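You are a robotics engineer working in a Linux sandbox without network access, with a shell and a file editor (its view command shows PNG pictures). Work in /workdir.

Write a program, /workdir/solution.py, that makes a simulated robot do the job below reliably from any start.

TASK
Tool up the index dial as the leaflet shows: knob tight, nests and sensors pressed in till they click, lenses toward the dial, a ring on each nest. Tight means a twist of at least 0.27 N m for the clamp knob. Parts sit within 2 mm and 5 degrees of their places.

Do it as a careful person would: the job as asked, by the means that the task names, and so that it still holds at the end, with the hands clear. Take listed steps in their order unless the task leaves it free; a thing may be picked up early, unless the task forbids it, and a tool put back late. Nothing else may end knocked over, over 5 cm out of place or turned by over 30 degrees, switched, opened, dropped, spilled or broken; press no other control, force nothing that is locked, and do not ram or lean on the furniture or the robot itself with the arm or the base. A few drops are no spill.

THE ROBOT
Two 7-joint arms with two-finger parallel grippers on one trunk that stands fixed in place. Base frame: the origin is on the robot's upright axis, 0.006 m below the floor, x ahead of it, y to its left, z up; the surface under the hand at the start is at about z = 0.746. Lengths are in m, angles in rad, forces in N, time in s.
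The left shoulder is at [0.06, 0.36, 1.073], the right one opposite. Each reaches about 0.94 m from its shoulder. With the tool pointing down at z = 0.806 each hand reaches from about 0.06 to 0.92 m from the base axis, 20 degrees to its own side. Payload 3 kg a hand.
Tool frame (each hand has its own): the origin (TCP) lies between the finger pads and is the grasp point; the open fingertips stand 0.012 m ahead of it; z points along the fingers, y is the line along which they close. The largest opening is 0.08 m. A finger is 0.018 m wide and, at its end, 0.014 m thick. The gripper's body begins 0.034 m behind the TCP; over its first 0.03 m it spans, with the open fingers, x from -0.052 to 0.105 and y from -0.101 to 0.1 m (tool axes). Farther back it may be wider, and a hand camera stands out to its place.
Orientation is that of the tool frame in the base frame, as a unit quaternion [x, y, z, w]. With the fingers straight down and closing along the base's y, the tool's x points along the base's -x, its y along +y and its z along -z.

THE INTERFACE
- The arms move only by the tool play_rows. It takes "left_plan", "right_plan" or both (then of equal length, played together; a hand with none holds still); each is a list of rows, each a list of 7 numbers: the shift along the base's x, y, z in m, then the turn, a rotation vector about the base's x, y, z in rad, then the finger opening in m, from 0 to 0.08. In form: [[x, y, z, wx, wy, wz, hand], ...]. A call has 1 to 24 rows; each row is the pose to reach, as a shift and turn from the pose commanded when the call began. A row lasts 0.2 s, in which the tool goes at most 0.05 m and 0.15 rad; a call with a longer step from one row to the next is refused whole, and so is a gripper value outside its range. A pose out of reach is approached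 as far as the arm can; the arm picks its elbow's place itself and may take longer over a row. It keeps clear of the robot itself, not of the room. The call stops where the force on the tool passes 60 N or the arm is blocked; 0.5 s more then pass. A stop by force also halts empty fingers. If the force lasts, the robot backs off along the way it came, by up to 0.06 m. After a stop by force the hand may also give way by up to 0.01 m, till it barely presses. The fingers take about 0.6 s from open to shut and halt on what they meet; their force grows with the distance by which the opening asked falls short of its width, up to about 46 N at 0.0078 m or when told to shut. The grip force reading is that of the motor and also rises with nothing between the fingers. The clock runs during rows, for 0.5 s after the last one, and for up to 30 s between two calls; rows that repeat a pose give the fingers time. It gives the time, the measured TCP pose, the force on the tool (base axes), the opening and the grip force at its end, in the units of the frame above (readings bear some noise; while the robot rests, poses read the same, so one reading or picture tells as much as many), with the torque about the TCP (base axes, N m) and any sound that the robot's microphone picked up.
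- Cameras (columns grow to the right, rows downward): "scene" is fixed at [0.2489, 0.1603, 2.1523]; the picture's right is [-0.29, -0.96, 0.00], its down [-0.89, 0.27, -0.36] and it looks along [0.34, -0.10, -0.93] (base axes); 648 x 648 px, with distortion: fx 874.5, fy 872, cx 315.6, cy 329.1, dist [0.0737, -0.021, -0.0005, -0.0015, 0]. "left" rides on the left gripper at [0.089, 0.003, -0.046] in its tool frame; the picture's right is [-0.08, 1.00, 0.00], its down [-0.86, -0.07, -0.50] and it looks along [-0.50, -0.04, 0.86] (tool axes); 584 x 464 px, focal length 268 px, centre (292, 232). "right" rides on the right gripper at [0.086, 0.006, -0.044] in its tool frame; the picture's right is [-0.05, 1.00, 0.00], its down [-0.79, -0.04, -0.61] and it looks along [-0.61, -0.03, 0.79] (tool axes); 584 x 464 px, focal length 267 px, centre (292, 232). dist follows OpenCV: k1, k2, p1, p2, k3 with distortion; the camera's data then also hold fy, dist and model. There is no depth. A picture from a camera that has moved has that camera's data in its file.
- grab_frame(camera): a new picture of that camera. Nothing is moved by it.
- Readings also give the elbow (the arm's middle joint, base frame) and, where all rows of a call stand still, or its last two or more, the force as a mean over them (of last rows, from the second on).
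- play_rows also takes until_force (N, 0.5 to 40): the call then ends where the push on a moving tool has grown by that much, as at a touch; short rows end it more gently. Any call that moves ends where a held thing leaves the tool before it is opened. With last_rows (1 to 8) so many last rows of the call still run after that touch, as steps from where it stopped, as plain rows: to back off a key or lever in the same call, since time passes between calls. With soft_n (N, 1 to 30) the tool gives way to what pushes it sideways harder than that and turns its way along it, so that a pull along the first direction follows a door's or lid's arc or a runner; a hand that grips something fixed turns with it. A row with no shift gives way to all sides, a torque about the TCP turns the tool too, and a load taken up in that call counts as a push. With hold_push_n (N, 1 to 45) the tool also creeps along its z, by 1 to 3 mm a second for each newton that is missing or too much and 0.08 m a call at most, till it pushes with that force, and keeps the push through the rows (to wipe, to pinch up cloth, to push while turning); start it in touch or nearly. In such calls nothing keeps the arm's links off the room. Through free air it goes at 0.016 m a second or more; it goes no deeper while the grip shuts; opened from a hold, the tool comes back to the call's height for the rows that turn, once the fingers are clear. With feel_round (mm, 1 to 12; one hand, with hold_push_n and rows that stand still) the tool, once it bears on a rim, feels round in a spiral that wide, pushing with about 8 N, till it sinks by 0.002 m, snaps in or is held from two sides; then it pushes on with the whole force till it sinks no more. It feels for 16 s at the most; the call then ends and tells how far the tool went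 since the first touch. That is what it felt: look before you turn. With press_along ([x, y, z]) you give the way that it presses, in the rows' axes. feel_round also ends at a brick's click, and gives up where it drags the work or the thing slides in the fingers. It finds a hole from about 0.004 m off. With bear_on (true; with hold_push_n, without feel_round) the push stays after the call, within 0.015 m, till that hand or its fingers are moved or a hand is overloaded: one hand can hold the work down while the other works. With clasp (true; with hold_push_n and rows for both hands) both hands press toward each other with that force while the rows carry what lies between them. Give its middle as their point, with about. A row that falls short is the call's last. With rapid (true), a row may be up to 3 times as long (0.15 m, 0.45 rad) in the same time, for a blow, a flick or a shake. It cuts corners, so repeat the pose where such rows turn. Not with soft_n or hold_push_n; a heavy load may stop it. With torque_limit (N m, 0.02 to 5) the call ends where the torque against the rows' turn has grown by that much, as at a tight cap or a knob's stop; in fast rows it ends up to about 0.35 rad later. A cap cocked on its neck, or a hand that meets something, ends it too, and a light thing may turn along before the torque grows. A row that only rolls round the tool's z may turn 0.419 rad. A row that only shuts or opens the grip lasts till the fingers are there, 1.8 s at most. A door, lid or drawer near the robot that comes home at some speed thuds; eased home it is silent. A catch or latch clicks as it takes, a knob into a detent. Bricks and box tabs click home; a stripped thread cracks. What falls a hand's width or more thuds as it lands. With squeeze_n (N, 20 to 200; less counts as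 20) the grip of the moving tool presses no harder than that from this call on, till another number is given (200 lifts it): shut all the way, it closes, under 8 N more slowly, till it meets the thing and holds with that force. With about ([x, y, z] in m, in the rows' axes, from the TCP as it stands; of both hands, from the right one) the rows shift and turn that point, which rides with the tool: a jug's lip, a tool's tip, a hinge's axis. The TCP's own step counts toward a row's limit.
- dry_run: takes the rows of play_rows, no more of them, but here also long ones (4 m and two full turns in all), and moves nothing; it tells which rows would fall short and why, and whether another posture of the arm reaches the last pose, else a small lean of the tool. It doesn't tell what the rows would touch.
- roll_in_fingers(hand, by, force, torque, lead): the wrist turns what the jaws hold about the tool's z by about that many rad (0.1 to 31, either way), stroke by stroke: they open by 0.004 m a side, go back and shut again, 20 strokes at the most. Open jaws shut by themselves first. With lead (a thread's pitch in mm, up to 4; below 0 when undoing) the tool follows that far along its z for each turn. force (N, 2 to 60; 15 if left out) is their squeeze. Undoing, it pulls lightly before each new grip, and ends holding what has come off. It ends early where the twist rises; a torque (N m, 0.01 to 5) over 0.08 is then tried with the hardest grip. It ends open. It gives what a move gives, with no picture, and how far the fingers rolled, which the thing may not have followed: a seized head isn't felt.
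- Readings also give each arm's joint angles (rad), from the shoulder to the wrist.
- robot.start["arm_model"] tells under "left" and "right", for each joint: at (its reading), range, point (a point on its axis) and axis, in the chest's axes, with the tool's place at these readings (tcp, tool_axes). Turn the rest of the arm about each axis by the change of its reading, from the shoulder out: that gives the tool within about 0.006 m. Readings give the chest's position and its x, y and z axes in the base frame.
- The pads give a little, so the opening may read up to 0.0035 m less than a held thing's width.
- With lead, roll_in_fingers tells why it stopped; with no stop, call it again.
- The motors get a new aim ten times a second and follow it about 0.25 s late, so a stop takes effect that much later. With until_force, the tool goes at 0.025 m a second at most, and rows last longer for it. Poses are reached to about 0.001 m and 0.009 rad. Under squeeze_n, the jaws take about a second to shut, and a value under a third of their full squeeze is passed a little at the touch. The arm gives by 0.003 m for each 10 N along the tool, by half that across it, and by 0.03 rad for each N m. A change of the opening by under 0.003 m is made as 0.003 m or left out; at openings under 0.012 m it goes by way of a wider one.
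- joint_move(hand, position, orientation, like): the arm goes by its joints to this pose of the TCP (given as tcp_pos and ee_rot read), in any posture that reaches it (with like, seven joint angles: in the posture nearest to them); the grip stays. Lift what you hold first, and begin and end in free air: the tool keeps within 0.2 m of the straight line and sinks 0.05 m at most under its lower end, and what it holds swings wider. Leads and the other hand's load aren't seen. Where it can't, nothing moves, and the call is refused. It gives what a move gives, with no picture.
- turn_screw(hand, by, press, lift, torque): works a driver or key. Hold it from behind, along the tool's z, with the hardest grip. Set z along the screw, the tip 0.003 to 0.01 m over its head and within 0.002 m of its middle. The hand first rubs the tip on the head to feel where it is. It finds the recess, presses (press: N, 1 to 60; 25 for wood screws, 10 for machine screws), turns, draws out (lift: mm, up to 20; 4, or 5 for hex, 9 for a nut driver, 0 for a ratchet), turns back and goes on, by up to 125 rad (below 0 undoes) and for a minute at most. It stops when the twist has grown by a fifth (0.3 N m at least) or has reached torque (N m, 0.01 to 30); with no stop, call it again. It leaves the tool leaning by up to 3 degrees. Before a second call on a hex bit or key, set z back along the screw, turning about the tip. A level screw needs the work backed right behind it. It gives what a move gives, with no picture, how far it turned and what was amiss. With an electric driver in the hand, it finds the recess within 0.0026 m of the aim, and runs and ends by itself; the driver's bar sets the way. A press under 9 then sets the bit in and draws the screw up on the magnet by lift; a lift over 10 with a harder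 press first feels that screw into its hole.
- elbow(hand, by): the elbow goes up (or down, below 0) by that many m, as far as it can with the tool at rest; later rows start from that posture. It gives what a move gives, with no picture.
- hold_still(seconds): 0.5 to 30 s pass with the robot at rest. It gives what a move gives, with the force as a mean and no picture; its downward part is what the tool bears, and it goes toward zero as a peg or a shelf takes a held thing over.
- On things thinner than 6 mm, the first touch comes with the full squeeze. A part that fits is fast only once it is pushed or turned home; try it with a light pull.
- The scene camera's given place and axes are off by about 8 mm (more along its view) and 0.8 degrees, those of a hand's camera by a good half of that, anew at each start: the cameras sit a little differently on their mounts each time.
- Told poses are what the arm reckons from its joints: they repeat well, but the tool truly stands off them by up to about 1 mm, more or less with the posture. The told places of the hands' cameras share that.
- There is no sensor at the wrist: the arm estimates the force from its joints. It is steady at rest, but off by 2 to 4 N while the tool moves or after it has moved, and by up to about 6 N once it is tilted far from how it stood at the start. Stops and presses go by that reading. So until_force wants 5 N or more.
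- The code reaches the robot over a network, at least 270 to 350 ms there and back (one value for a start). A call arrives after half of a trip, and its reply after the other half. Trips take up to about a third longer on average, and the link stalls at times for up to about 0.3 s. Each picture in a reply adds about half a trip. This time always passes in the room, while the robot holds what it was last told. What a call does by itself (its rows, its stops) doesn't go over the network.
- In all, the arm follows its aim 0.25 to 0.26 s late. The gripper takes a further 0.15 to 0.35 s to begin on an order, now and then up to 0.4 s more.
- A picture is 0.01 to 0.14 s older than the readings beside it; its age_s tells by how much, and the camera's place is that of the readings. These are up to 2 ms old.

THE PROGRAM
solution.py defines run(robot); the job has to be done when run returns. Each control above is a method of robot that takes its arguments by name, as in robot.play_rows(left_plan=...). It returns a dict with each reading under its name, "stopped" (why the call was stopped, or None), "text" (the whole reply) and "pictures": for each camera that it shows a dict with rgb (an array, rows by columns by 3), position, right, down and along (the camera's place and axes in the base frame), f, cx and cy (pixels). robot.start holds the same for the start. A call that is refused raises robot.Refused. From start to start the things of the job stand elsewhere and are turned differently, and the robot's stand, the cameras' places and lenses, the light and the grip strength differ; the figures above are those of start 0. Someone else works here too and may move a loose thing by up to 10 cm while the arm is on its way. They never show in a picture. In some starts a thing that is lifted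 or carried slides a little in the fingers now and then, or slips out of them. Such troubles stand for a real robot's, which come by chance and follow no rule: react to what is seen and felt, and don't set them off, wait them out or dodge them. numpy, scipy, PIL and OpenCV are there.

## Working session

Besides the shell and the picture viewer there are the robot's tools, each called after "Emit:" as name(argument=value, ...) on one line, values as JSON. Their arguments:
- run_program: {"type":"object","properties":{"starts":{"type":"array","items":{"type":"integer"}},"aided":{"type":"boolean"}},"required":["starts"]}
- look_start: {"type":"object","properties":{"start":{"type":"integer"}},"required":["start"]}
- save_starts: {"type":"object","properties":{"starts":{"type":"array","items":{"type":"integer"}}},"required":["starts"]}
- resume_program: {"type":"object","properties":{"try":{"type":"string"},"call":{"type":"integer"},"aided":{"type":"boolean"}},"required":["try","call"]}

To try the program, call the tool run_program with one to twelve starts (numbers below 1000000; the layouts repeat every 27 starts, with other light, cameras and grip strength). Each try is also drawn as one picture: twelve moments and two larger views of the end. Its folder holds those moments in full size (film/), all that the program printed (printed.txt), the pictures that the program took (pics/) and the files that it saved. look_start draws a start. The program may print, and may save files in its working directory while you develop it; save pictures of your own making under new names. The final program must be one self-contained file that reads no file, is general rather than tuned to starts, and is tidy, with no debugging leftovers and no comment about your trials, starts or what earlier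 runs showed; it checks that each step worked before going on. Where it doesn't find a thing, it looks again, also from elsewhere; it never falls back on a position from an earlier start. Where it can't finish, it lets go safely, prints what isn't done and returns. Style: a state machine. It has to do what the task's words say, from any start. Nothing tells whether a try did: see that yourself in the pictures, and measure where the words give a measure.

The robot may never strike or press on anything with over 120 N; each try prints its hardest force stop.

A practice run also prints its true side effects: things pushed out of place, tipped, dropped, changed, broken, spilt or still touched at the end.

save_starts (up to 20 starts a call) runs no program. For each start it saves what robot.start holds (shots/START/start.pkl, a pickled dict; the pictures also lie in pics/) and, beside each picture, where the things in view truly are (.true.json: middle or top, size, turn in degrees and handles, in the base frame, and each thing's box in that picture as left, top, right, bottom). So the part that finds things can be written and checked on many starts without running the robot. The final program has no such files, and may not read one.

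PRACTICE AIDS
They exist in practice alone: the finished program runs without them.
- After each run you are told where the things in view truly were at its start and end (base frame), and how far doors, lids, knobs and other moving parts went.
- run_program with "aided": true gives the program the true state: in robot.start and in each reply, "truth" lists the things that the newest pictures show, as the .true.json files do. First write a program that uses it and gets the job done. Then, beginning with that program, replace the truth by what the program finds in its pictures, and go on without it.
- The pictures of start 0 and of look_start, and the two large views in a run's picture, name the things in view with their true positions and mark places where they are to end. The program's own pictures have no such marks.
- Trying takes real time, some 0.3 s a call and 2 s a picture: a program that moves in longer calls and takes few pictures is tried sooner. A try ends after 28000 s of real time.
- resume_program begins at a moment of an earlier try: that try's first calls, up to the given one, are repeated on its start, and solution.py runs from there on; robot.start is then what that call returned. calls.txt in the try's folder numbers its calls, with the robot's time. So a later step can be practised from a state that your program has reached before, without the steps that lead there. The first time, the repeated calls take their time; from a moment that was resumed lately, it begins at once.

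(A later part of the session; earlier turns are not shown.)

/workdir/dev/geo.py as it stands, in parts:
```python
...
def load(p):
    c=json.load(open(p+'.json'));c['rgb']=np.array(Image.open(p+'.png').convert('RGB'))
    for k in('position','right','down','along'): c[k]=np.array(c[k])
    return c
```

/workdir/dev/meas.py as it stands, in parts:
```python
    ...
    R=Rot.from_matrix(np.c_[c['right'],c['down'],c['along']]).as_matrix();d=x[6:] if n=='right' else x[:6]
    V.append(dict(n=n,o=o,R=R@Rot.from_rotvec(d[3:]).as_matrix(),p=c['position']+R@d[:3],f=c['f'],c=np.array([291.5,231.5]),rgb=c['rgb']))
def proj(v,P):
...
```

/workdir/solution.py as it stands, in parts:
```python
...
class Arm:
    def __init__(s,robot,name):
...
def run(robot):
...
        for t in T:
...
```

View /workdir/pics/m.png

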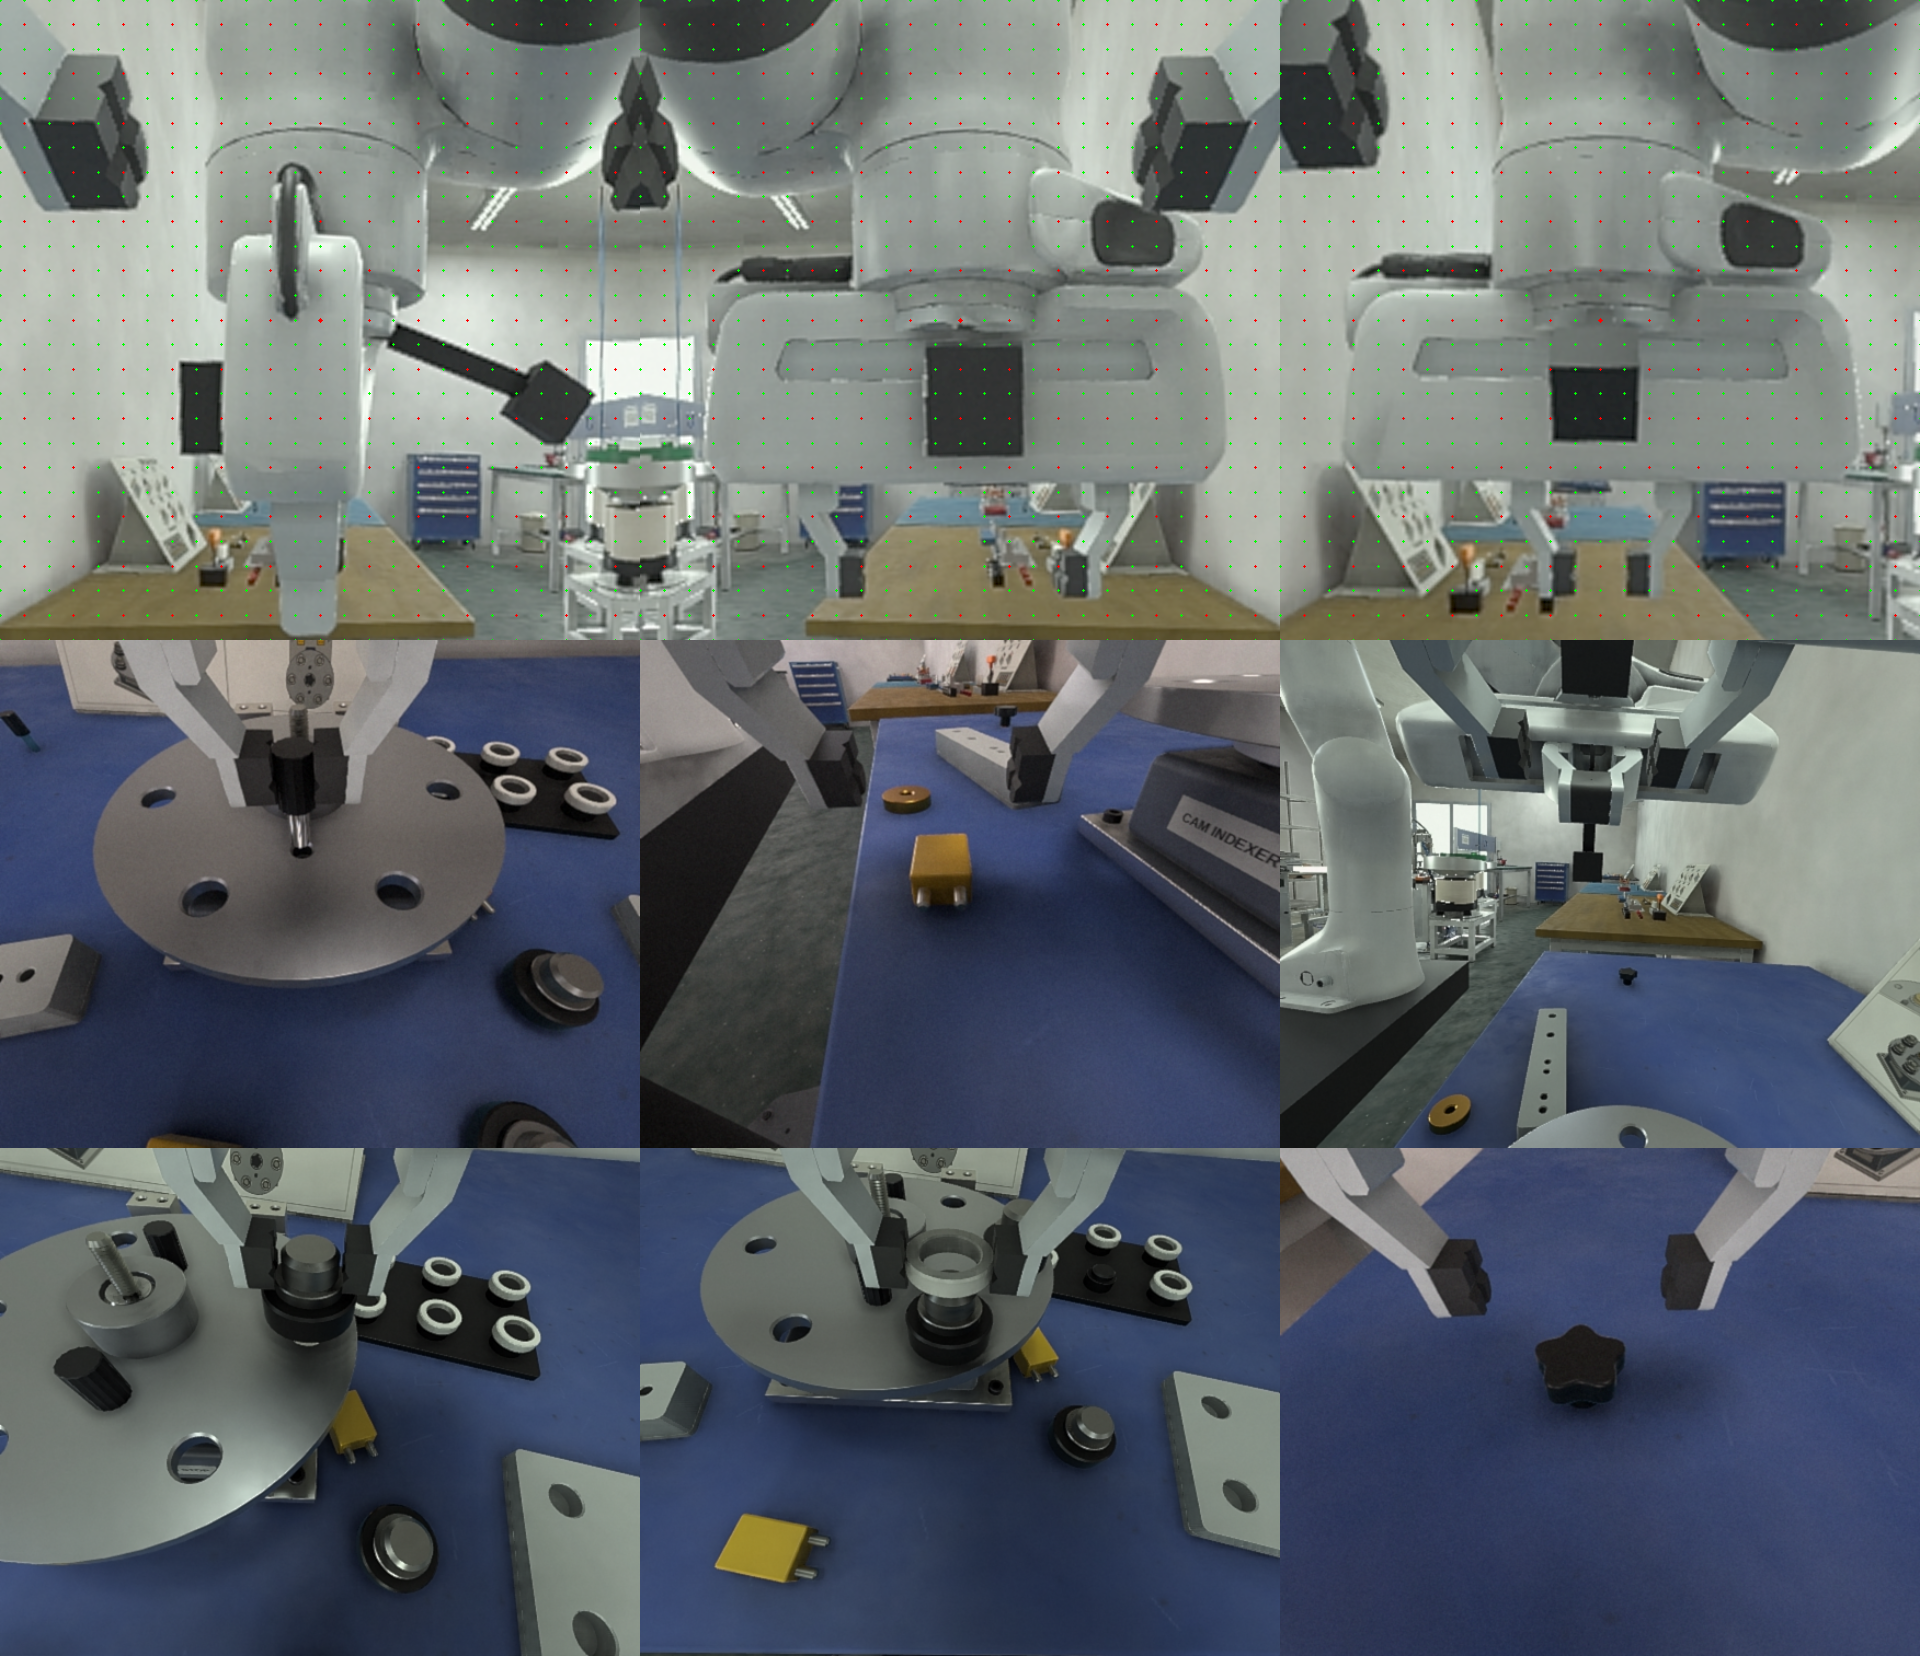

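```bash
cd /workdir; mkdir -p src
cat > src/p1_geometry.py <<'E'
import itertools

import cv2
import numpy as np
from scipy.optimize import least_squares
from scipy.spatial.transform import Rotation

# ---------------------------------------------------------------------------
# Poses: 4 x 4 matrices, in metres
# ---------------------------------------------------------------------------

X, Y, Z = np.eye(3)
MM = 0.001
DEG = np.pi / 180
FINGERS_DOWN = np.diag([-1.0, 1.0, -1.0, 1.0])
norm = np.linalg.norm
inv = np.linalg.inv


def pose_of(position=(0, 0, 0), turn=(0, 0, 0)):
    """The pose at a position, turned by a rotation vector."""
    pose = np.eye(4)
    pose[:3, :3] = cv2.Rodrigues(np.array(turn, float))[0]
    pose[:3, 3] = position
    return pose


def turn_by(axis, angle):
    return pose_of(turn=np.asarray(axis) * angle)


def shifted(pose, by):
    return pose_of(by) @ pose


def put_at(pose, position):
    return shifted(pose, position - pose[:3, 3])


def turn_between(first, second):
    """The rotation vector that takes the first pose's axes to the second's."""
    return Rotation.from_matrix(second[:3, :3] @ first[:3, :3].T).as_rotvec()


def swing(first, second):
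    """The shortest rotation vector that takes one unit vector to another."""
    axis = np.cross(first, second)
    angle = np.arctan2(norm(axis), first @ second)
    return unit(axis) * angle if norm(axis) > 1e-9 else X * angle


def carry(pose, points):
    return points @ pose[:3, :3].T + pose[:3, 3]


def unit(vectors):
    return vectors / (norm(vectors, axis=-1, keepdims=True) + 1e-12)


def wrap(angle):
    return (angle + np.pi) % (2 * np.pi) - np.pi


def bearing(vector):
    return np.arctan2(vector[1], vector[0])


def heading(angle):
    return np.array([np.cos(angle), np.sin(angle), 0.0])


def tilt_of(pose):
    return np.arccos(np.clip(pose[2, 2], -1, 1))


def eye_pose(position, yaw, pitch):
    """A hand camera that faces along yaw, raised from straight down by pitch."""
    along = heading(yaw) * np.sin(pitch) - Z * np.cos(pitch)
    right = heading(yaw + np.pi / 2)
    pose = pose_of(position)
    pose[:3, :3] = np.c_[right, np.cross(along, right), along]
    return pose

E
cat > dev/collect.py <<'E'
import pickle
def told_pose(picture):
    pose=pose_of(picture['position']);pose[:3,:3]=Rotation.from_matrix(np.c_[picture['right'],picture['down'],picture['along']]).as_matrix();return pose
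class Arm:
    def __init__(s,robot,name):
        s.robot=robot;s.name=name;s.side=1 if name=='left' else -1;s.shoulder=np.array([.06,.36*s.side,1.073]);s.read(robot.start);s.aim=s.pose;s.g=.08
        s.mount=inv(s.pose)@told_pose(robot.start['pictures'][name])
    def read(s,o):
        s.o={k:v for k,v in o.items() if k not in('pictures','left','right','scene')};s.pose=pose_of(o[s.name+'_tcp_pos'],Rotation.from_quat(o[s.name+'_ee_rot']).as_rotvec())
    def split(s,p):
        lean=swing(-Z,p[:3,2]);yaw=bearing(-(pose_of(turn=-lean)@p)[:3,0]);mid=bearing(p[:3,3]-s.shoulder)-s.side*np.pi/4
        return np.r_[p[:3,3],lean,mid+wrap(yaw-mid)]
    def go(s,goal):
        a,b=s.split(s.aim),s.split(goal);d=b-a;n=int(max(norm(d[:3])/.045,(norm(d[3:6])+abs(d[6]))/.14))+1
        P=[pose_of(q[:3],q[3:6])@turn_by(Z,q[6])@FINGERS_DOWN for q in np.linspace(a,b,n+1)[1:]]
        for i in range(0,n,20):
            rows=[[*(p[:3,3]-s.aim[:3,3]),*turn_between(s.aim,p),s.g] for p in P[i:i+20]]
            o=s.robot.play_rows(**{s.name+'_plan':np.array(rows).tolist()});s.read(o);s.aim=P[i:i+20][-1]
            if o['stopped'] or norm(s.aim[:3,3]-s.pose[:3,3])>.004: MSG.append((s.name,goal[:3,3].round(3),o['text']));s.aim=s.pose;break
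LOG=[];MSG=[]
def run(robot):
    arms=[Arm(robot,'left'),Arm(robot,'right')];mid=(arms[0].pose[1,3]+arms[1].pose[1,3])/2
    T=robot.start['truth'];plate=[t for t in T if t['name']=='dial plate'][0];z=plate['foot_top_z'][0];pc=np.array(plate['centre'])
    rc=np.mean([t['centre'] for t in T if t['name']=='sample ring'],0);ey=unit((pc-rc)*[1,1,0]);ex=np.cross(ey,Z);B=(pc+rc)/2-ex*.06;B[2]=z+.05
    def shot(A,tag):
        o=robot.grab_frame(camera=A.name);LOG.append((A.name,tag,A.o,o['pictures'][A.name],o['truth']))
    def park(A): A.go(pose_of([.28,.62*A.side,1.08])@FINGERS_DOWN)
    park(arms[1])
    for A in arms:
        for x,y,h,yaw,pitch in [(.58,.10,1.15,70,15),(.60,.15,1.12,0,30),(.33,.12,1.13,0,20),(.40,.25,1.10,-30,55),(.33,.42,1.13,-20,20),(.58,.50,1.12,-90,25)]:
            A.go(eye_pose([x,mid+y*A.side,h],yaw*DEG*A.side,pitch*DEG)@inv(A.mount));shot(A,'survey')
        for yaw,pitch in ((-95,35),(-20,25)):
            e=eye_pose(B,bearing(ex)+yaw*DEG*A.side,pitch*DEG);A.go(shifted(e,-e[:3,2]*.21)@inv(A.mount));shot(A,'base')
        for t in T:
            c=np.array(t['centre'])
            if (c[1]>0)==(A.side>0) and (t['name']=='ring sensor' or t['tilt']>3):
                d=(c-A.shoulder)*[1,1,0];p=A.shoulder+unit(d)*min(norm(d),.79);p[2]=z+(.125 if norm((c-B)[:2])<.2 else .09)
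                A.g=.04;A.go(pose_of(p+Z*.08,Z*bearing(d))@FINGERS_DOWN);A.go(pose_of(p,Z*bearing(d))@FINGERS_DOWN);shot(A,'hover');A.go(shifted(A.aim,Z*.08))
        if A.side>0: A.go(put_at(A.aim,[*A.aim[:2,3],1.0]));park(A)
    pickle.dump(dict(start=robot.start,log=LOG,msg=MSG),open('log.pkl','wb'))
E
cat src/p1_geometry.py dev/collect.py > solution.py
```

```text
(no output)
```

Emit:
run_program(starts=[54,55,56,57,58,59,60,61,62], aided=true)

```text
start 54: the program ran to its end; ended at 74 s after 43 calls; force stops 0; side effects: none; picture: runs/008_start54/film.png
truly, at the start (base frame, m): dial plate middle [0.808, 0.199, 0.759], turned -4.0 degrees; pull dowel middle [0.536, 0.341, 0.765], turned 19.0 degrees; pull dowel middle [0.806, 0.373, 0.765], turned -74.0 degrees; thick washer middle [0.535, 0.215, 0.75], turned 172.0 degrees; sample ring middle [0.743, -0.137, 0.765], turned -110.0 degrees; sample ring middle [0.802, -0.143, 0.765], turned -9.0 degrees; sample ring middle [0.737, -0.195, 0.765], turned 175.0 degrees; sample ring middle [0.797, -0.2, 0.765], turned -82.0 degrees; sample ring middle [0.732, -0.253, 0.765], turned -100.0 degrees; sample ring middle [0.792, -0.258, 0.765], turned -27.0 degrees; ring sensor middle [0.697, -0.093, 0.754], turned 54.0 degrees; ring sensor middle [0.841, -0.07, 0.76], turned 75.0 degrees; clamp knob middle [0.571, 0.398, 0.76], turned -9.0 degrees; ring nest middle [0.588, -0.362, 0.763], turned -170.0 degrees; ring nest middle [0.882, -0.195, 0.763], turned 142.0 degrees; ring nest middle [0.561, -0.014, 0.763], turned -48.0 degrees
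truly, at the end (base frame, m): dial plate middle [0.808, 0.199, 0.759], turned -4.0 degrees; pull dowel middle [0.536, 0.341, 0.765], turned 19.0 degrees; pull dowel middle [0.806, 0.373, 0.765], turned -74.0 degrees; thick washer middle [0.535, 0.215, 0.75], turned 172.0 degrees; sample ring middle [0.743, -0.137, 0.765], turned -110.0 degrees; sample ring middle [0.802, -0.143, 0.765], turned -9.0 degrees; sample ring middle [0.737, -0.195, 0.765], turned 175.0 degrees; sample ring middle [0.797, -0.2, 0.765], turned -82.0 degrees; sample ring middle [0.732, -0.253, 0.765], turned -100.0 degrees; sample ring middle [0.792, -0.258, 0.765], turned -27.0 degrees; ring sensor middle [0.697, -0.093, 0.754], turned 54.0 degrees; ring sensor middle [0.841, -0.07, 0.76], turned 75.0 degrees; clamp knob middle [0.571, 0.398, 0.76], turned -9.0 degrees; ring nest middle [0.588, -0.362, 0.763], turned -170.0 degrees; ring nest middle [0.882, -0.195, 0.763], turned 142.0 degrees; ring nest middle [0.561, -0.014, 0.763], turned -48.0 degrees

start 55: the program ran to its end; ended at 84 s after 43 calls; force stops 0; side effects: none; picture: runs/008_start55/film.png
truly, at the start (base frame, m): dial plate middle [0.759, 0.204, 0.752], turned 177.0 degrees; pull dowel middle [0.502, 0.026, 0.758], turned -87.0 degrees; pull dowel middle [0.512, -0.045, 0.758], turned 86.0 degrees; thick washer middle [0.622, 0.169, 0.744], turned 113.0 degrees; sample ring middle [0.715, -0.175, 0.759], turned -47.0 degrees; sample ring middle [0.774, -0.178, 0.759], turned -151.0 degrees; sample ring middle [0.711, -0.233, 0.759], turned -48.0 degrees; sample ring middle [0.771, -0.236, 0.759], turned -9.0 degrees; sample ring middle [0.707, -0.291, 0.759], turned 107.0 degrees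; sample ring middle [0.767, -0.294, 0.759], turned -93.0 degrees; ring sensor middle [0.569, -0.042, 0.751], turned 143.0 degrees; ring sensor middle [0.488, 0.299, 0.747], turned -140.0 degrees; clamp knob middle [0.76, 0.353, 0.754], turned 129.0 degrees; ring nest middle [0.558, 0.005, 0.756], turned 73.0 degrees; ring nest middle [0.876, -0.039, 0.756], turned 113.0 degrees; ring nest middle [0.788, -0.374, 0.756], turned 116.0 degrees
truly, at the end (base frame, m): dial plate middle [0.759, 0.204, 0.752], turned 177.0 degrees; pull dowel middle [0.502, 0.026, 0.758], turned -87.0 degrees; pull dowel middle [0.512, -0.045, 0.758], turned 86.0 degrees; thick washer middle [0.622, 0.169, 0.744], turned 113.0 degrees; sample ring middle [0.715, -0.175, 0.759], turned -47.0 degrees; sample ring middle [0.774, -0.178, 0.759], turned -151.0 degrees; sample ring middle [0.711, -0.233, 0.759], turned -48.0 degrees; sample ring middle [0.771, -0.236, 0.759], turned -9.0 degrees; sample ring middle [0.707, -0.291, 0.759], turned 107.0 degrees; sample ring middle [0.767, -0.294, 0.759], turned -93.0 degrees; ring sensor middle [0.569, -0.042, 0.751], turned 143.0 degrees; ring sensor middle [0.488, 0.299, 0.747], turned -140.0 degrees; clamp knob middle [0.76, 0.353, 0.754], turned 129.0 degrees; ring nest middle [0.558, 0.005, 0.756], turned 73.0 degrees; ring nest middle [0.876, -0.039, 0.756], turned 113.0 degrees; ring nest middle [0.788, -0.374, 0.756], turned 116.0 degrees

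start 56: the program ran to its end; ended at 83 s after 47 calls; force stops 0; side effects: none; picture: runs/008_start56/film.png
truly, at the start (base frame, m): dial plate middle [0.754, 0.044, 0.748], turned -104.0 degrees; pull dowel middle [0.893, 0.202, 0.754], turned 121.0 degrees; pull dowel middle [0.666, 0.202, 0.754], turned 166.0 degrees; thick washer middle [0.586, 0.316, 0.739], turned 34.0 degrees; sample ring middle [0.695, -0.316, 0.754], turned 154.0 degrees; sample ring middle [0.746, -0.285, 0.754], turned -16.0 degrees; sample ring middle [0.725, -0.365, 0.754], turned -50.0 degrees; sample ring middle [0.776, -0.334, 0.754], turned 109.0 degrees; sample ring middle [0.755, -0.415, 0.754], turned -59.0 degrees; sample ring middle [0.806, -0.384, 0.754], turned -138.0 degrees; ring sensor middle [0.553, -0.211, 0.743], turned 95.0 degrees; ring sensor middle [0.815, 0.252, 0.743], turned -127.0 degrees; clamp knob middle [0.513, 0.072, 0.749], turned -99.0 degrees; ring nest middle [0.674, -0.235, 0.753], turned -96.0 degrees; ring nest middle [0.822, -0.215, 0.752], turned 71.0 degrees; ring nest middle [0.549, -0.068, 0.752], turned 141.0 degrees
truly, at the end (base frame, m): dial plate middle [0.754, 0.044, 0.748], turned -104.0 degrees; pull dowel middle [0.893, 0.202, 0.754], turned 121.0 degrees; pull dowel middle [0.666, 0.202, 0.754], turned 166.0 degrees; thick washer middle [0.586, 0.316, 0.739], turned 34.0 degrees; sample ring middle [0.695, -0.316, 0.754], turned 154.0 degrees; sample ring middle [0.746, -0.285, 0.754], turned -16.0 degrees; sample ring middle [0.725, -0.365, 0.754], turned -50.0 degrees; sample ring middle [0.776, -0.334, 0.754], turned 109.0 degrees; sample ring middle [0.755, -0.415, 0.754], turned -59.0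 degrees; sample ring middle [0.806, -0.384, 0.754], turned -138.0 degrees; ring sensor middle [0.553, -0.211, 0.743], turned 95.0 degrees; ring sensor middle [0.815, 0.252, 0.743], turned -127.0 degrees; clamp knob middle [0.513, 0.072, 0.749], turned -99.0 degrees; ring nest middle [0.674, -0.235, 0.753], turned -96.0 degrees; ring nest middle [0.822, -0.215, 0.752], turned 71.0 degrees; ring nest middle [0.549, -0.068, 0.752], turned 141.0 degrees

start 57: the program ran to its end; ended at 78 s after 43 calls; force stops 0; side effects: none; picture: runs/008_start57/film.png
truly, at the start (base frame, m): dial plate middle [0.769, 0.296, 0.748], turned -80.0 degrees; pull dowel middle [0.88, 0.435, 0.754], turned 118.0 degrees; pull dowel middle [0.642, 0.227, 0.754], turned 36.0 degrees; thick washer middle [0.541, 0.119, 0.74], turned -136.0 degrees; sample ring middle [0.762, -0.121, 0.755], turned 13.0 degrees; sample ring middle [0.816, -0.146, 0.755], turned -115.0 degrees; sample ring middle [0.738, -0.174, 0.755], turned -145.0 degrees; sample ring middle [0.792, -0.199, 0.755], turned -26.0 degrees; sample ring middle [0.713, -0.226, 0.755], turned 141.0 degrees; sample ring middle [0.768, -0.252, 0.755], turned -115.0 degrees; ring sensor middle [0.865, 0.141, 0.743], turned -7.0 degrees; ring sensor middle [0.644, -0.024, 0.753], turned 83.0 degrees; clamp knob middle [0.505, 0.187, 0.75], turned -41.0 degrees; ring nest middle [0.701, -0.338, 0.753], turned -22.0 degrees; ring nest middle [0.706, -0.052, 0.753], turned 173.0 degrees; ring nest middle [0.863, 0.051, 0.753], turned 22.0 degrees
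truly, at the end (base frame, m): dial plate middle [0.769, 0.296, 0.748], turned -80.0 degrees; pull dowel middle [0.88, 0.435, 0.754], turned 118.0 degrees; pull dowel middle [0.642, 0.227, 0.754], turned 36.0 degrees; thick washer middle [0.541, 0.119, 0.74], turned -136.0 degrees; sample ring middle [0.762, -0.121, 0.755], turned 13.0 degrees; sample ring middle [0.816, -0.146, 0.755], turned -115.0 degrees; sample ring middle [0.738, -0.174, 0.755], turned -145.0 degrees; sample ring middle [0.792, -0.199, 0.755], turned -26.0 degrees; sample ring middle [0.713, -0.226, 0.755], turned 141.0 degrees; sample ring middle [0.768, -0.252, 0.755], turned -115.0 degrees; ring sensor middle [0.865, 0.141, 0.743], turned -7.0 degrees; ring sensor middle [0.644, -0.024, 0.753], turned 83.0 degrees; clamp knob middle [0.505, 0.187, 0.75], turned -41.0 degrees; ring nest middle [0.701, -0.338, 0.753], turned -22.0 degrees; ring nest middle [0.706, -0.052, 0.753], turned 173.0 degrees; ring nest middle [0.863, 0.051, 0.753], turned 22.0 degrees

start 58: the program ran to its end; ended at 72 s after 43 calls; force stops 0; side effects: none; picture: runs/008_start58/film.png
truly, at the start (base frame, m): dial plate middle [0.642, 0.25, 0.745], turned -4.0 degrees; pull dowel middle [0.51, 0.353, 0.751], turned 52.0 degrees; pull dowel middle [0.44, 0.06, 0.751], turned 80.0 degrees; thick washer middle [0.607, 0.549, 0.737], turned 84.0 degrees; sample ring middle [0.612, -0.101, 0.752], turned -75.0 degrees; sample ring middle [0.67, -0.086, 0.752], turned -75.0 degrees; sample ring middle [0.626, -0.157, 0.752], turned -103.0 degrees; sample ring middle [0.684, -0.142, 0.752], turned -145.0 degrees; sample ring middle [0.641, -0.213, 0.752], turned 115.0 degrees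; sample ring middle [0.699, -0.198, 0.752], turned 80.0 degrees; ring sensor middle [0.52, 0.501, 0.74], turned -170.0 degrees; ring sensor middle [0.427, 0.215, 0.74], turned 52.0 degrees; clamp knob middle [0.644, 0.416, 0.747], turned -24.0 degrees; ring nest middle [0.506, 0.209, 0.75], turned -29.0 degrees; ring nest middle [0.433, -0.017, 0.75], turned -106.0 degrees; ring nest middle [0.659, -0.288, 0.75], turned 113.0 degrees
truly, at the end (base frame, m): dial plate middle [0.642, 0.25, 0.745], turned -4.0 degrees; pull dowel middle [0.51, 0.353, 0.751], turned 52.0 degrees; pull dowel middle [0.44, 0.06, 0.751], turned 80.0 degrees; thick washer middle [0.607, 0.549, 0.737], turned 84.0 degrees; sample ring middle [0.612, -0.101, 0.752], turned -75.0 degrees; sample ring middle [0.67, -0.086, 0.752], turned -75.0 degrees; sample ring middle [0.626, -0.157, 0.752], turned -103.0 degrees; sample ring middle [0.684, -0.142, 0.752], turned -145.0 degrees; sample ring middle [0.641, -0.213, 0.752], turned 115.0 degrees; sample ring middle [0.699, -0.198, 0.752], turned 80.0 degrees; ring sensor middle [0.52, 0.501, 0.74], turned -170.0 degrees; ring sensor middle [0.427, 0.215, 0.74], turned 52.0 degrees; clamp knob middle [0.644, 0.416, 0.747], turned -24.0 degrees; ring nest middle [0.506, 0.209, 0.75], turned -29.0 degrees; ring nest middle [0.433, -0.017, 0.75], turned -106.0 degrees; ring nest middle [0.659, -0.288, 0.75], turned 113.0 degrees

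start 59: the program ran to its end; ended at 79 s after 43 calls; force stops 0; side effects: none; picture: runs/008_start59/film.png
truly, at the start (base frame, m): dial plate middle [0.523, 0.209, 0.744], turned 172.0 degrees; pull dowel middle [0.319, 0.204, 0.749], turned 135.0 degrees; pull dowel middle [0.673, 0.239, 0.749], turned 65.0 degrees; thick washer middle [0.303, 0.113, 0.735], turned 1.0 degrees; sample ring middle [0.53, -0.165, 0.75], turned 83.0 degrees; sample ring middle [0.587, -0.184, 0.75], turned -73.0 degrees; sample ring middle [0.511, -0.22, 0.75], turned -173.0 degrees; sample ring middle [0.568, -0.239, 0.75], turned -150.0 degrees; sample ring middle [0.493, -0.275, 0.75], turned -108.0 degrees; sample ring middle [0.55, -0.294, 0.75], turned -30.0 degrees; ring sensor middle [0.305, 0.01, 0.738], turned 166.0 degrees; ring sensor middle [0.424, -0.142, 0.738], turned 105.0 degrees; clamp knob middle [0.51, 0.416, 0.745], turned -72.0 degrees; ring nest middle [0.297, -0.11, 0.748], turned 70.0 degrees; ring nest middle [0.632, -0.054, 0.748], turned -156.0 degrees; ring nest middle [0.493, -0.39, 0.748], turned 140.0 degrees
truly, at the end (base frame, m): dial plate middle [0.523, 0.209, 0.744], turned 172.0 degrees; pull dowel middle [0.319, 0.204, 0.749], turned 135.0 degrees; pull dowel middle [0.673, 0.239, 0.749], turned 65.0 degrees; thick washer middle [0.303, 0.113, 0.735], turned 1.0 degrees; sample ring middle [0.53, -0.165, 0.75], turned 83.0 degrees; sample ring middle [0.587, -0.184, 0.75], turned -73.0 degrees; sample ring middle [0.511, -0.22, 0.75], turned -173.0 degrees; sample ring middle [0.568, -0.239, 0.75], turned -150.0 degrees; sample ring middle [0.493, -0.275, 0.75], turned -108.0 degrees; sample ring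 middle [0.55, -0.294, 0.75], turned -30.0 degrees; ring sensor middle [0.305, 0.01, 0.738], turned 166.0 degrees; ring sensor middle [0.424, -0.142, 0.738], turned 105.0 degrees; clamp knob middle [0.51, 0.416, 0.745], turned -72.0 degrees; ring nest middle [0.297, -0.11, 0.748], turned 70.0 degrees; ring nest middle [0.632, -0.054, 0.748], turned -156.0 degrees; ring nest middle [0.493, -0.39, 0.748], turned 140.0 degrees

start 60: the program ran to its end; ended at 78 s after 43 calls; force stops 0; side effects: none; picture: runs/008_start60/film.png
truly, at the start (base frame, m): dial plate middle [0.724, 0.186, 0.743], turned -99.0 degrees; pull dowel middle [0.763, 0.296, 0.749], turned 18.0 degrees; pull dowel middle [0.653, 0.05, 0.749], turned 143.0 degrees; thick washer middle [0.584, 0.366, 0.735], turned 157.0 degrees; sample ring middle [0.706, -0.175, 0.75], turned -9.0 degrees; sample ring middle [0.76, -0.149, 0.75], turned -78.0 degrees; sample ring middle [0.73, -0.227, 0.75], turned 40.0 degrees; sample ring middle [0.784, -0.202, 0.75], turned 104.0 degrees; sample ring middle [0.755, -0.28, 0.75], turned -65.0 degrees; sample ring middle [0.809, -0.254, 0.75], turned -65.0 degrees; ring sensor middle [0.667, 0.367, 0.738], turned 116.0 degrees; ring sensor middle [0.47, 0.181, 0.738], turned 57.0 degrees; clamp knob middle [0.516, 0.422, 0.745], turned -42.0 degrees; ring nest middle [0.499, 0.023, 0.747], turned 174.0 degrees; ring nest middle [0.457, -0.271, 0.747], turned 91.0 degrees; ring nest middle [0.508, -0.139, 0.747], turned 83.0 degrees
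truly, at the end (base frame, m): dial plate middle [0.724, 0.186, 0.743], turned -99.0 degrees; pull dowel middle [0.763, 0.296, 0.749], turned 18.0 degrees; pull dowel middle [0.653, 0.05, 0.749], turned 143.0 degrees; thick washer middle [0.584, 0.366, 0.735], turned 157.0 degrees; sample ring middle [0.706, -0.175, 0.75], turned -9.0 degrees; sample ring middle [0.76, -0.149, 0.75], turned -78.0 degrees; sample ring middle [0.73, -0.227, 0.75], turned 40.0 degrees; sample ring middle [0.784, -0.202, 0.75], turned 104.0 degrees; sample ring middle [0.755, -0.28, 0.75], turned -65.0 degrees; sample ring middle [0.809, -0.254, 0.75], turned -65.0 degrees; ring sensor middle [0.667, 0.367, 0.738], turned 116.0 degrees; ring sensor middle [0.47, 0.181, 0.738], turned 57.0 degrees; clamp knob middle [0.516, 0.422, 0.745], turned -42.0 degrees; ring nest middle [0.499, 0.023, 0.747], turned 174.0 degrees; ring nest middle [0.457, -0.271, 0.747], turned 91.0 degrees; ring nest middle [0.508, -0.139, 0.747], turned 83.0 degrees

start 61: the program ran to its end; ended at 73 s after 43 calls; force stops 0; side effects: none; picture: runs/008_start61/film.png
truly, at the start (base frame, m): dial plate middle [0.541, 0.146, 0.75], turned -103.0 degrees; pull dowel middle [0.281, 0.288, 0.756], turned -67.0 degrees; pull dowel middle [0.306, -0.055, 0.756], turned 175.0 degrees; thick washer middle [0.397, 0.331, 0.741], turned -45.0 degrees; sample ring middle [0.534, -0.229, 0.756], turned -53.0 degrees; sample ring middle [0.594, -0.226, 0.756], turned 74.0 degrees; sample ring middle [0.538, -0.287, 0.756], turned 89.0 degrees; sample ring middle [0.598, -0.284, 0.756], turned -87.0 degrees; sample ring middle [0.541, -0.345, 0.756], turned -87.0 degrees; sample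 ring middle [0.601, -0.342, 0.756], turned -42.0 degrees; ring sensor middle [0.561, -0.152, 0.755], turned -92.0 degrees; ring sensor middle [0.392, 0.031, 0.745], turned 12.0 degrees; clamp knob middle [0.504, 0.304, 0.751], turned 56.0 degrees; ring nest middle [0.479, -0.487, 0.754], turned -57.0 degrees; ring nest middle [0.392, -0.264, 0.761], turned -14.0 degrees; ring nest middle [0.34, -0.196, 0.754], turned 139.0 degrees
truly, at the end (base frame, m): dial plate middle [0.541, 0.146, 0.75], turned -103.0 degrees; pull dowel middle [0.306, -0.055, 0.756], turned 175.0 degrees; sample ring middle [0.534, -0.229, 0.756], turned -53.0 degrees; sample ring middle [0.594, -0.226, 0.756], turned 74.0 degrees; sample ring middle [0.538, -0.287, 0.756], turned 89.0 degrees; sample ring middle [0.598, -0.284, 0.756], turned -87.0 degrees; sample ring middle [0.541, -0.345, 0.756], turned -87.0 degrees; sample ring middle [0.601, -0.342, 0.756], turned -42.0 degrees; ring sensor middle [0.561, -0.152, 0.755], turned -92.0 degrees; ring sensor middle [0.392, 0.031, 0.745], turned 12.0 degrees; ring nest middle [0.479, -0.487, 0.754], turned -57.0 degrees; ring nest middle [0.392, -0.264, 0.761], turned -14.0 degrees; ring nest middle [0.34, -0.196, 0.754], turned 139.0 degrees; ring nest middle [0.65, -0.092, 0.754], turned -79.0 degrees; ring nest middle [0.324, -0.117, 0.754], turned 17.0 degrees; ring nest middle [0.385, -0.463, 0.754], turned -162.0 degrees

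start 62: the program ran to its end; ended at 85 s after 43 calls; force stops 0; side effects: none; picture: runs/008_start62/film.png
truly, at the start (base frame, m): dial plate middle [0.68, 0.233, 0.749], turned -28.0 degrees; pull dowel middle [0.446, 0.306, 0.755], turned -76.0 degrees; pull dowel middle [0.624, 0.421, 0.755], turned -55.0 degrees; thick washer middle [0.684, 0.446, 0.741], turned 16.0 degrees; sample ring middle [0.708, -0.079, 0.756], turned -15.0 degrees; sample ring middle [0.768, -0.069, 0.756], turned 56.0 degrees; sample ring middle [0.718, -0.136, 0.756], turned -81.0 degrees; sample ring middle [0.777, -0.126, 0.756], turned -1.0 degrees; sample ring middle [0.727, -0.193, 0.756], turned 69.0 degrees; sample ring middle [0.786, -0.183, 0.756], turned 35.0 degrees; ring sensor middle [0.458, 0.366, 0.744], turned 99.0 degrees; ring sensor middle [0.541, 0.022, 0.744], turned 178.0 degrees; clamp knob middle [0.548, 0.453, 0.751], turned 79.0 degrees; ring nest middle [0.601, -0.381, 0.754], turned 24.0 degrees; ring nest middle [0.757, -0.354, 0.754], turned -48.0 degrees; ring nest middle [0.468, -0.169, 0.754], turned -130.0 degrees
truly, at the end (base frame, m): dial plate middle [0.68, 0.233, 0.749], turned -28.0 degrees; pull dowel middle [0.446, 0.306, 0.755], turned -76.0 degrees; thick washer middle [0.684, 0.446, 0.741], turned 16.0 degrees; sample ring middle [0.708, -0.079, 0.756], turned -15.0 degrees; sample ring middle [0.768, -0.069, 0.756], turned 56.0 degrees; sample ring middle [0.718, -0.136, 0.756], turned -81.0 degrees; sample ring middle [0.777, -0.126, 0.756], turned -1.0 degrees; sample ring middle [0.727, -0.193, 0.756], turned 69.0 degrees; sample ring middle [0.786, -0.183, 0.756], turned 35.0 degrees; ring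 sensor middle [0.458, 0.366, 0.744], turned 99.0 degrees; ring sensor middle [0.541, 0.022, 0.744], turned 178.0 degrees; clamp knob middle [0.548, 0.453, 0.751], turned 79.0 degrees; ring nest middle [0.601, -0.381, 0.754], turned 24.0 degrees; ring nest middle [0.757, -0.354, 0.754], turned -48.0 degrees; ring nest middle [0.468, -0.169, 0.754], turned -130.0 degrees; ring nest middle [0.58, -0.058, 0.754], turned 137.0 degrees
```

```bash
cd /workdir; python3 - <<'E'
import pickle,glob
for f in sorted(glob.glob('runs/*/log.pkl'))[3:]:
    d=pickle.load(open(f,'rb'));print(f,len(d['log']),[(m[0],m[1].tolist(),[l[:150] for l in m[2].split('\n') if not l.startswith(('left_','right_','chest','t:')) and 'joints allow' not in l]) for m in d['msg']])
E
```

```text
runs/008_start54/log.pkl 18 []
runs/008_start55/log.pkl 18 []
runs/008_start56/log.pkl 19 [('left', [0.676, -0.152, 0.915], ['left hand out of reach, approached as far as the arm can: row 4 (row 4: the arm is stretched; short by 0.005 m and 0.105 rad)'])]
runs/008_start57/log.pkl 18 []
runs/008_start58/log.pkl 18 []
runs/008_start59/log.pkl 18 []
runs/008_start60/log.pkl 18 []
runs/008_start61/log.pkl 18 []
runs/008_start62/log.pkl 18 []
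```

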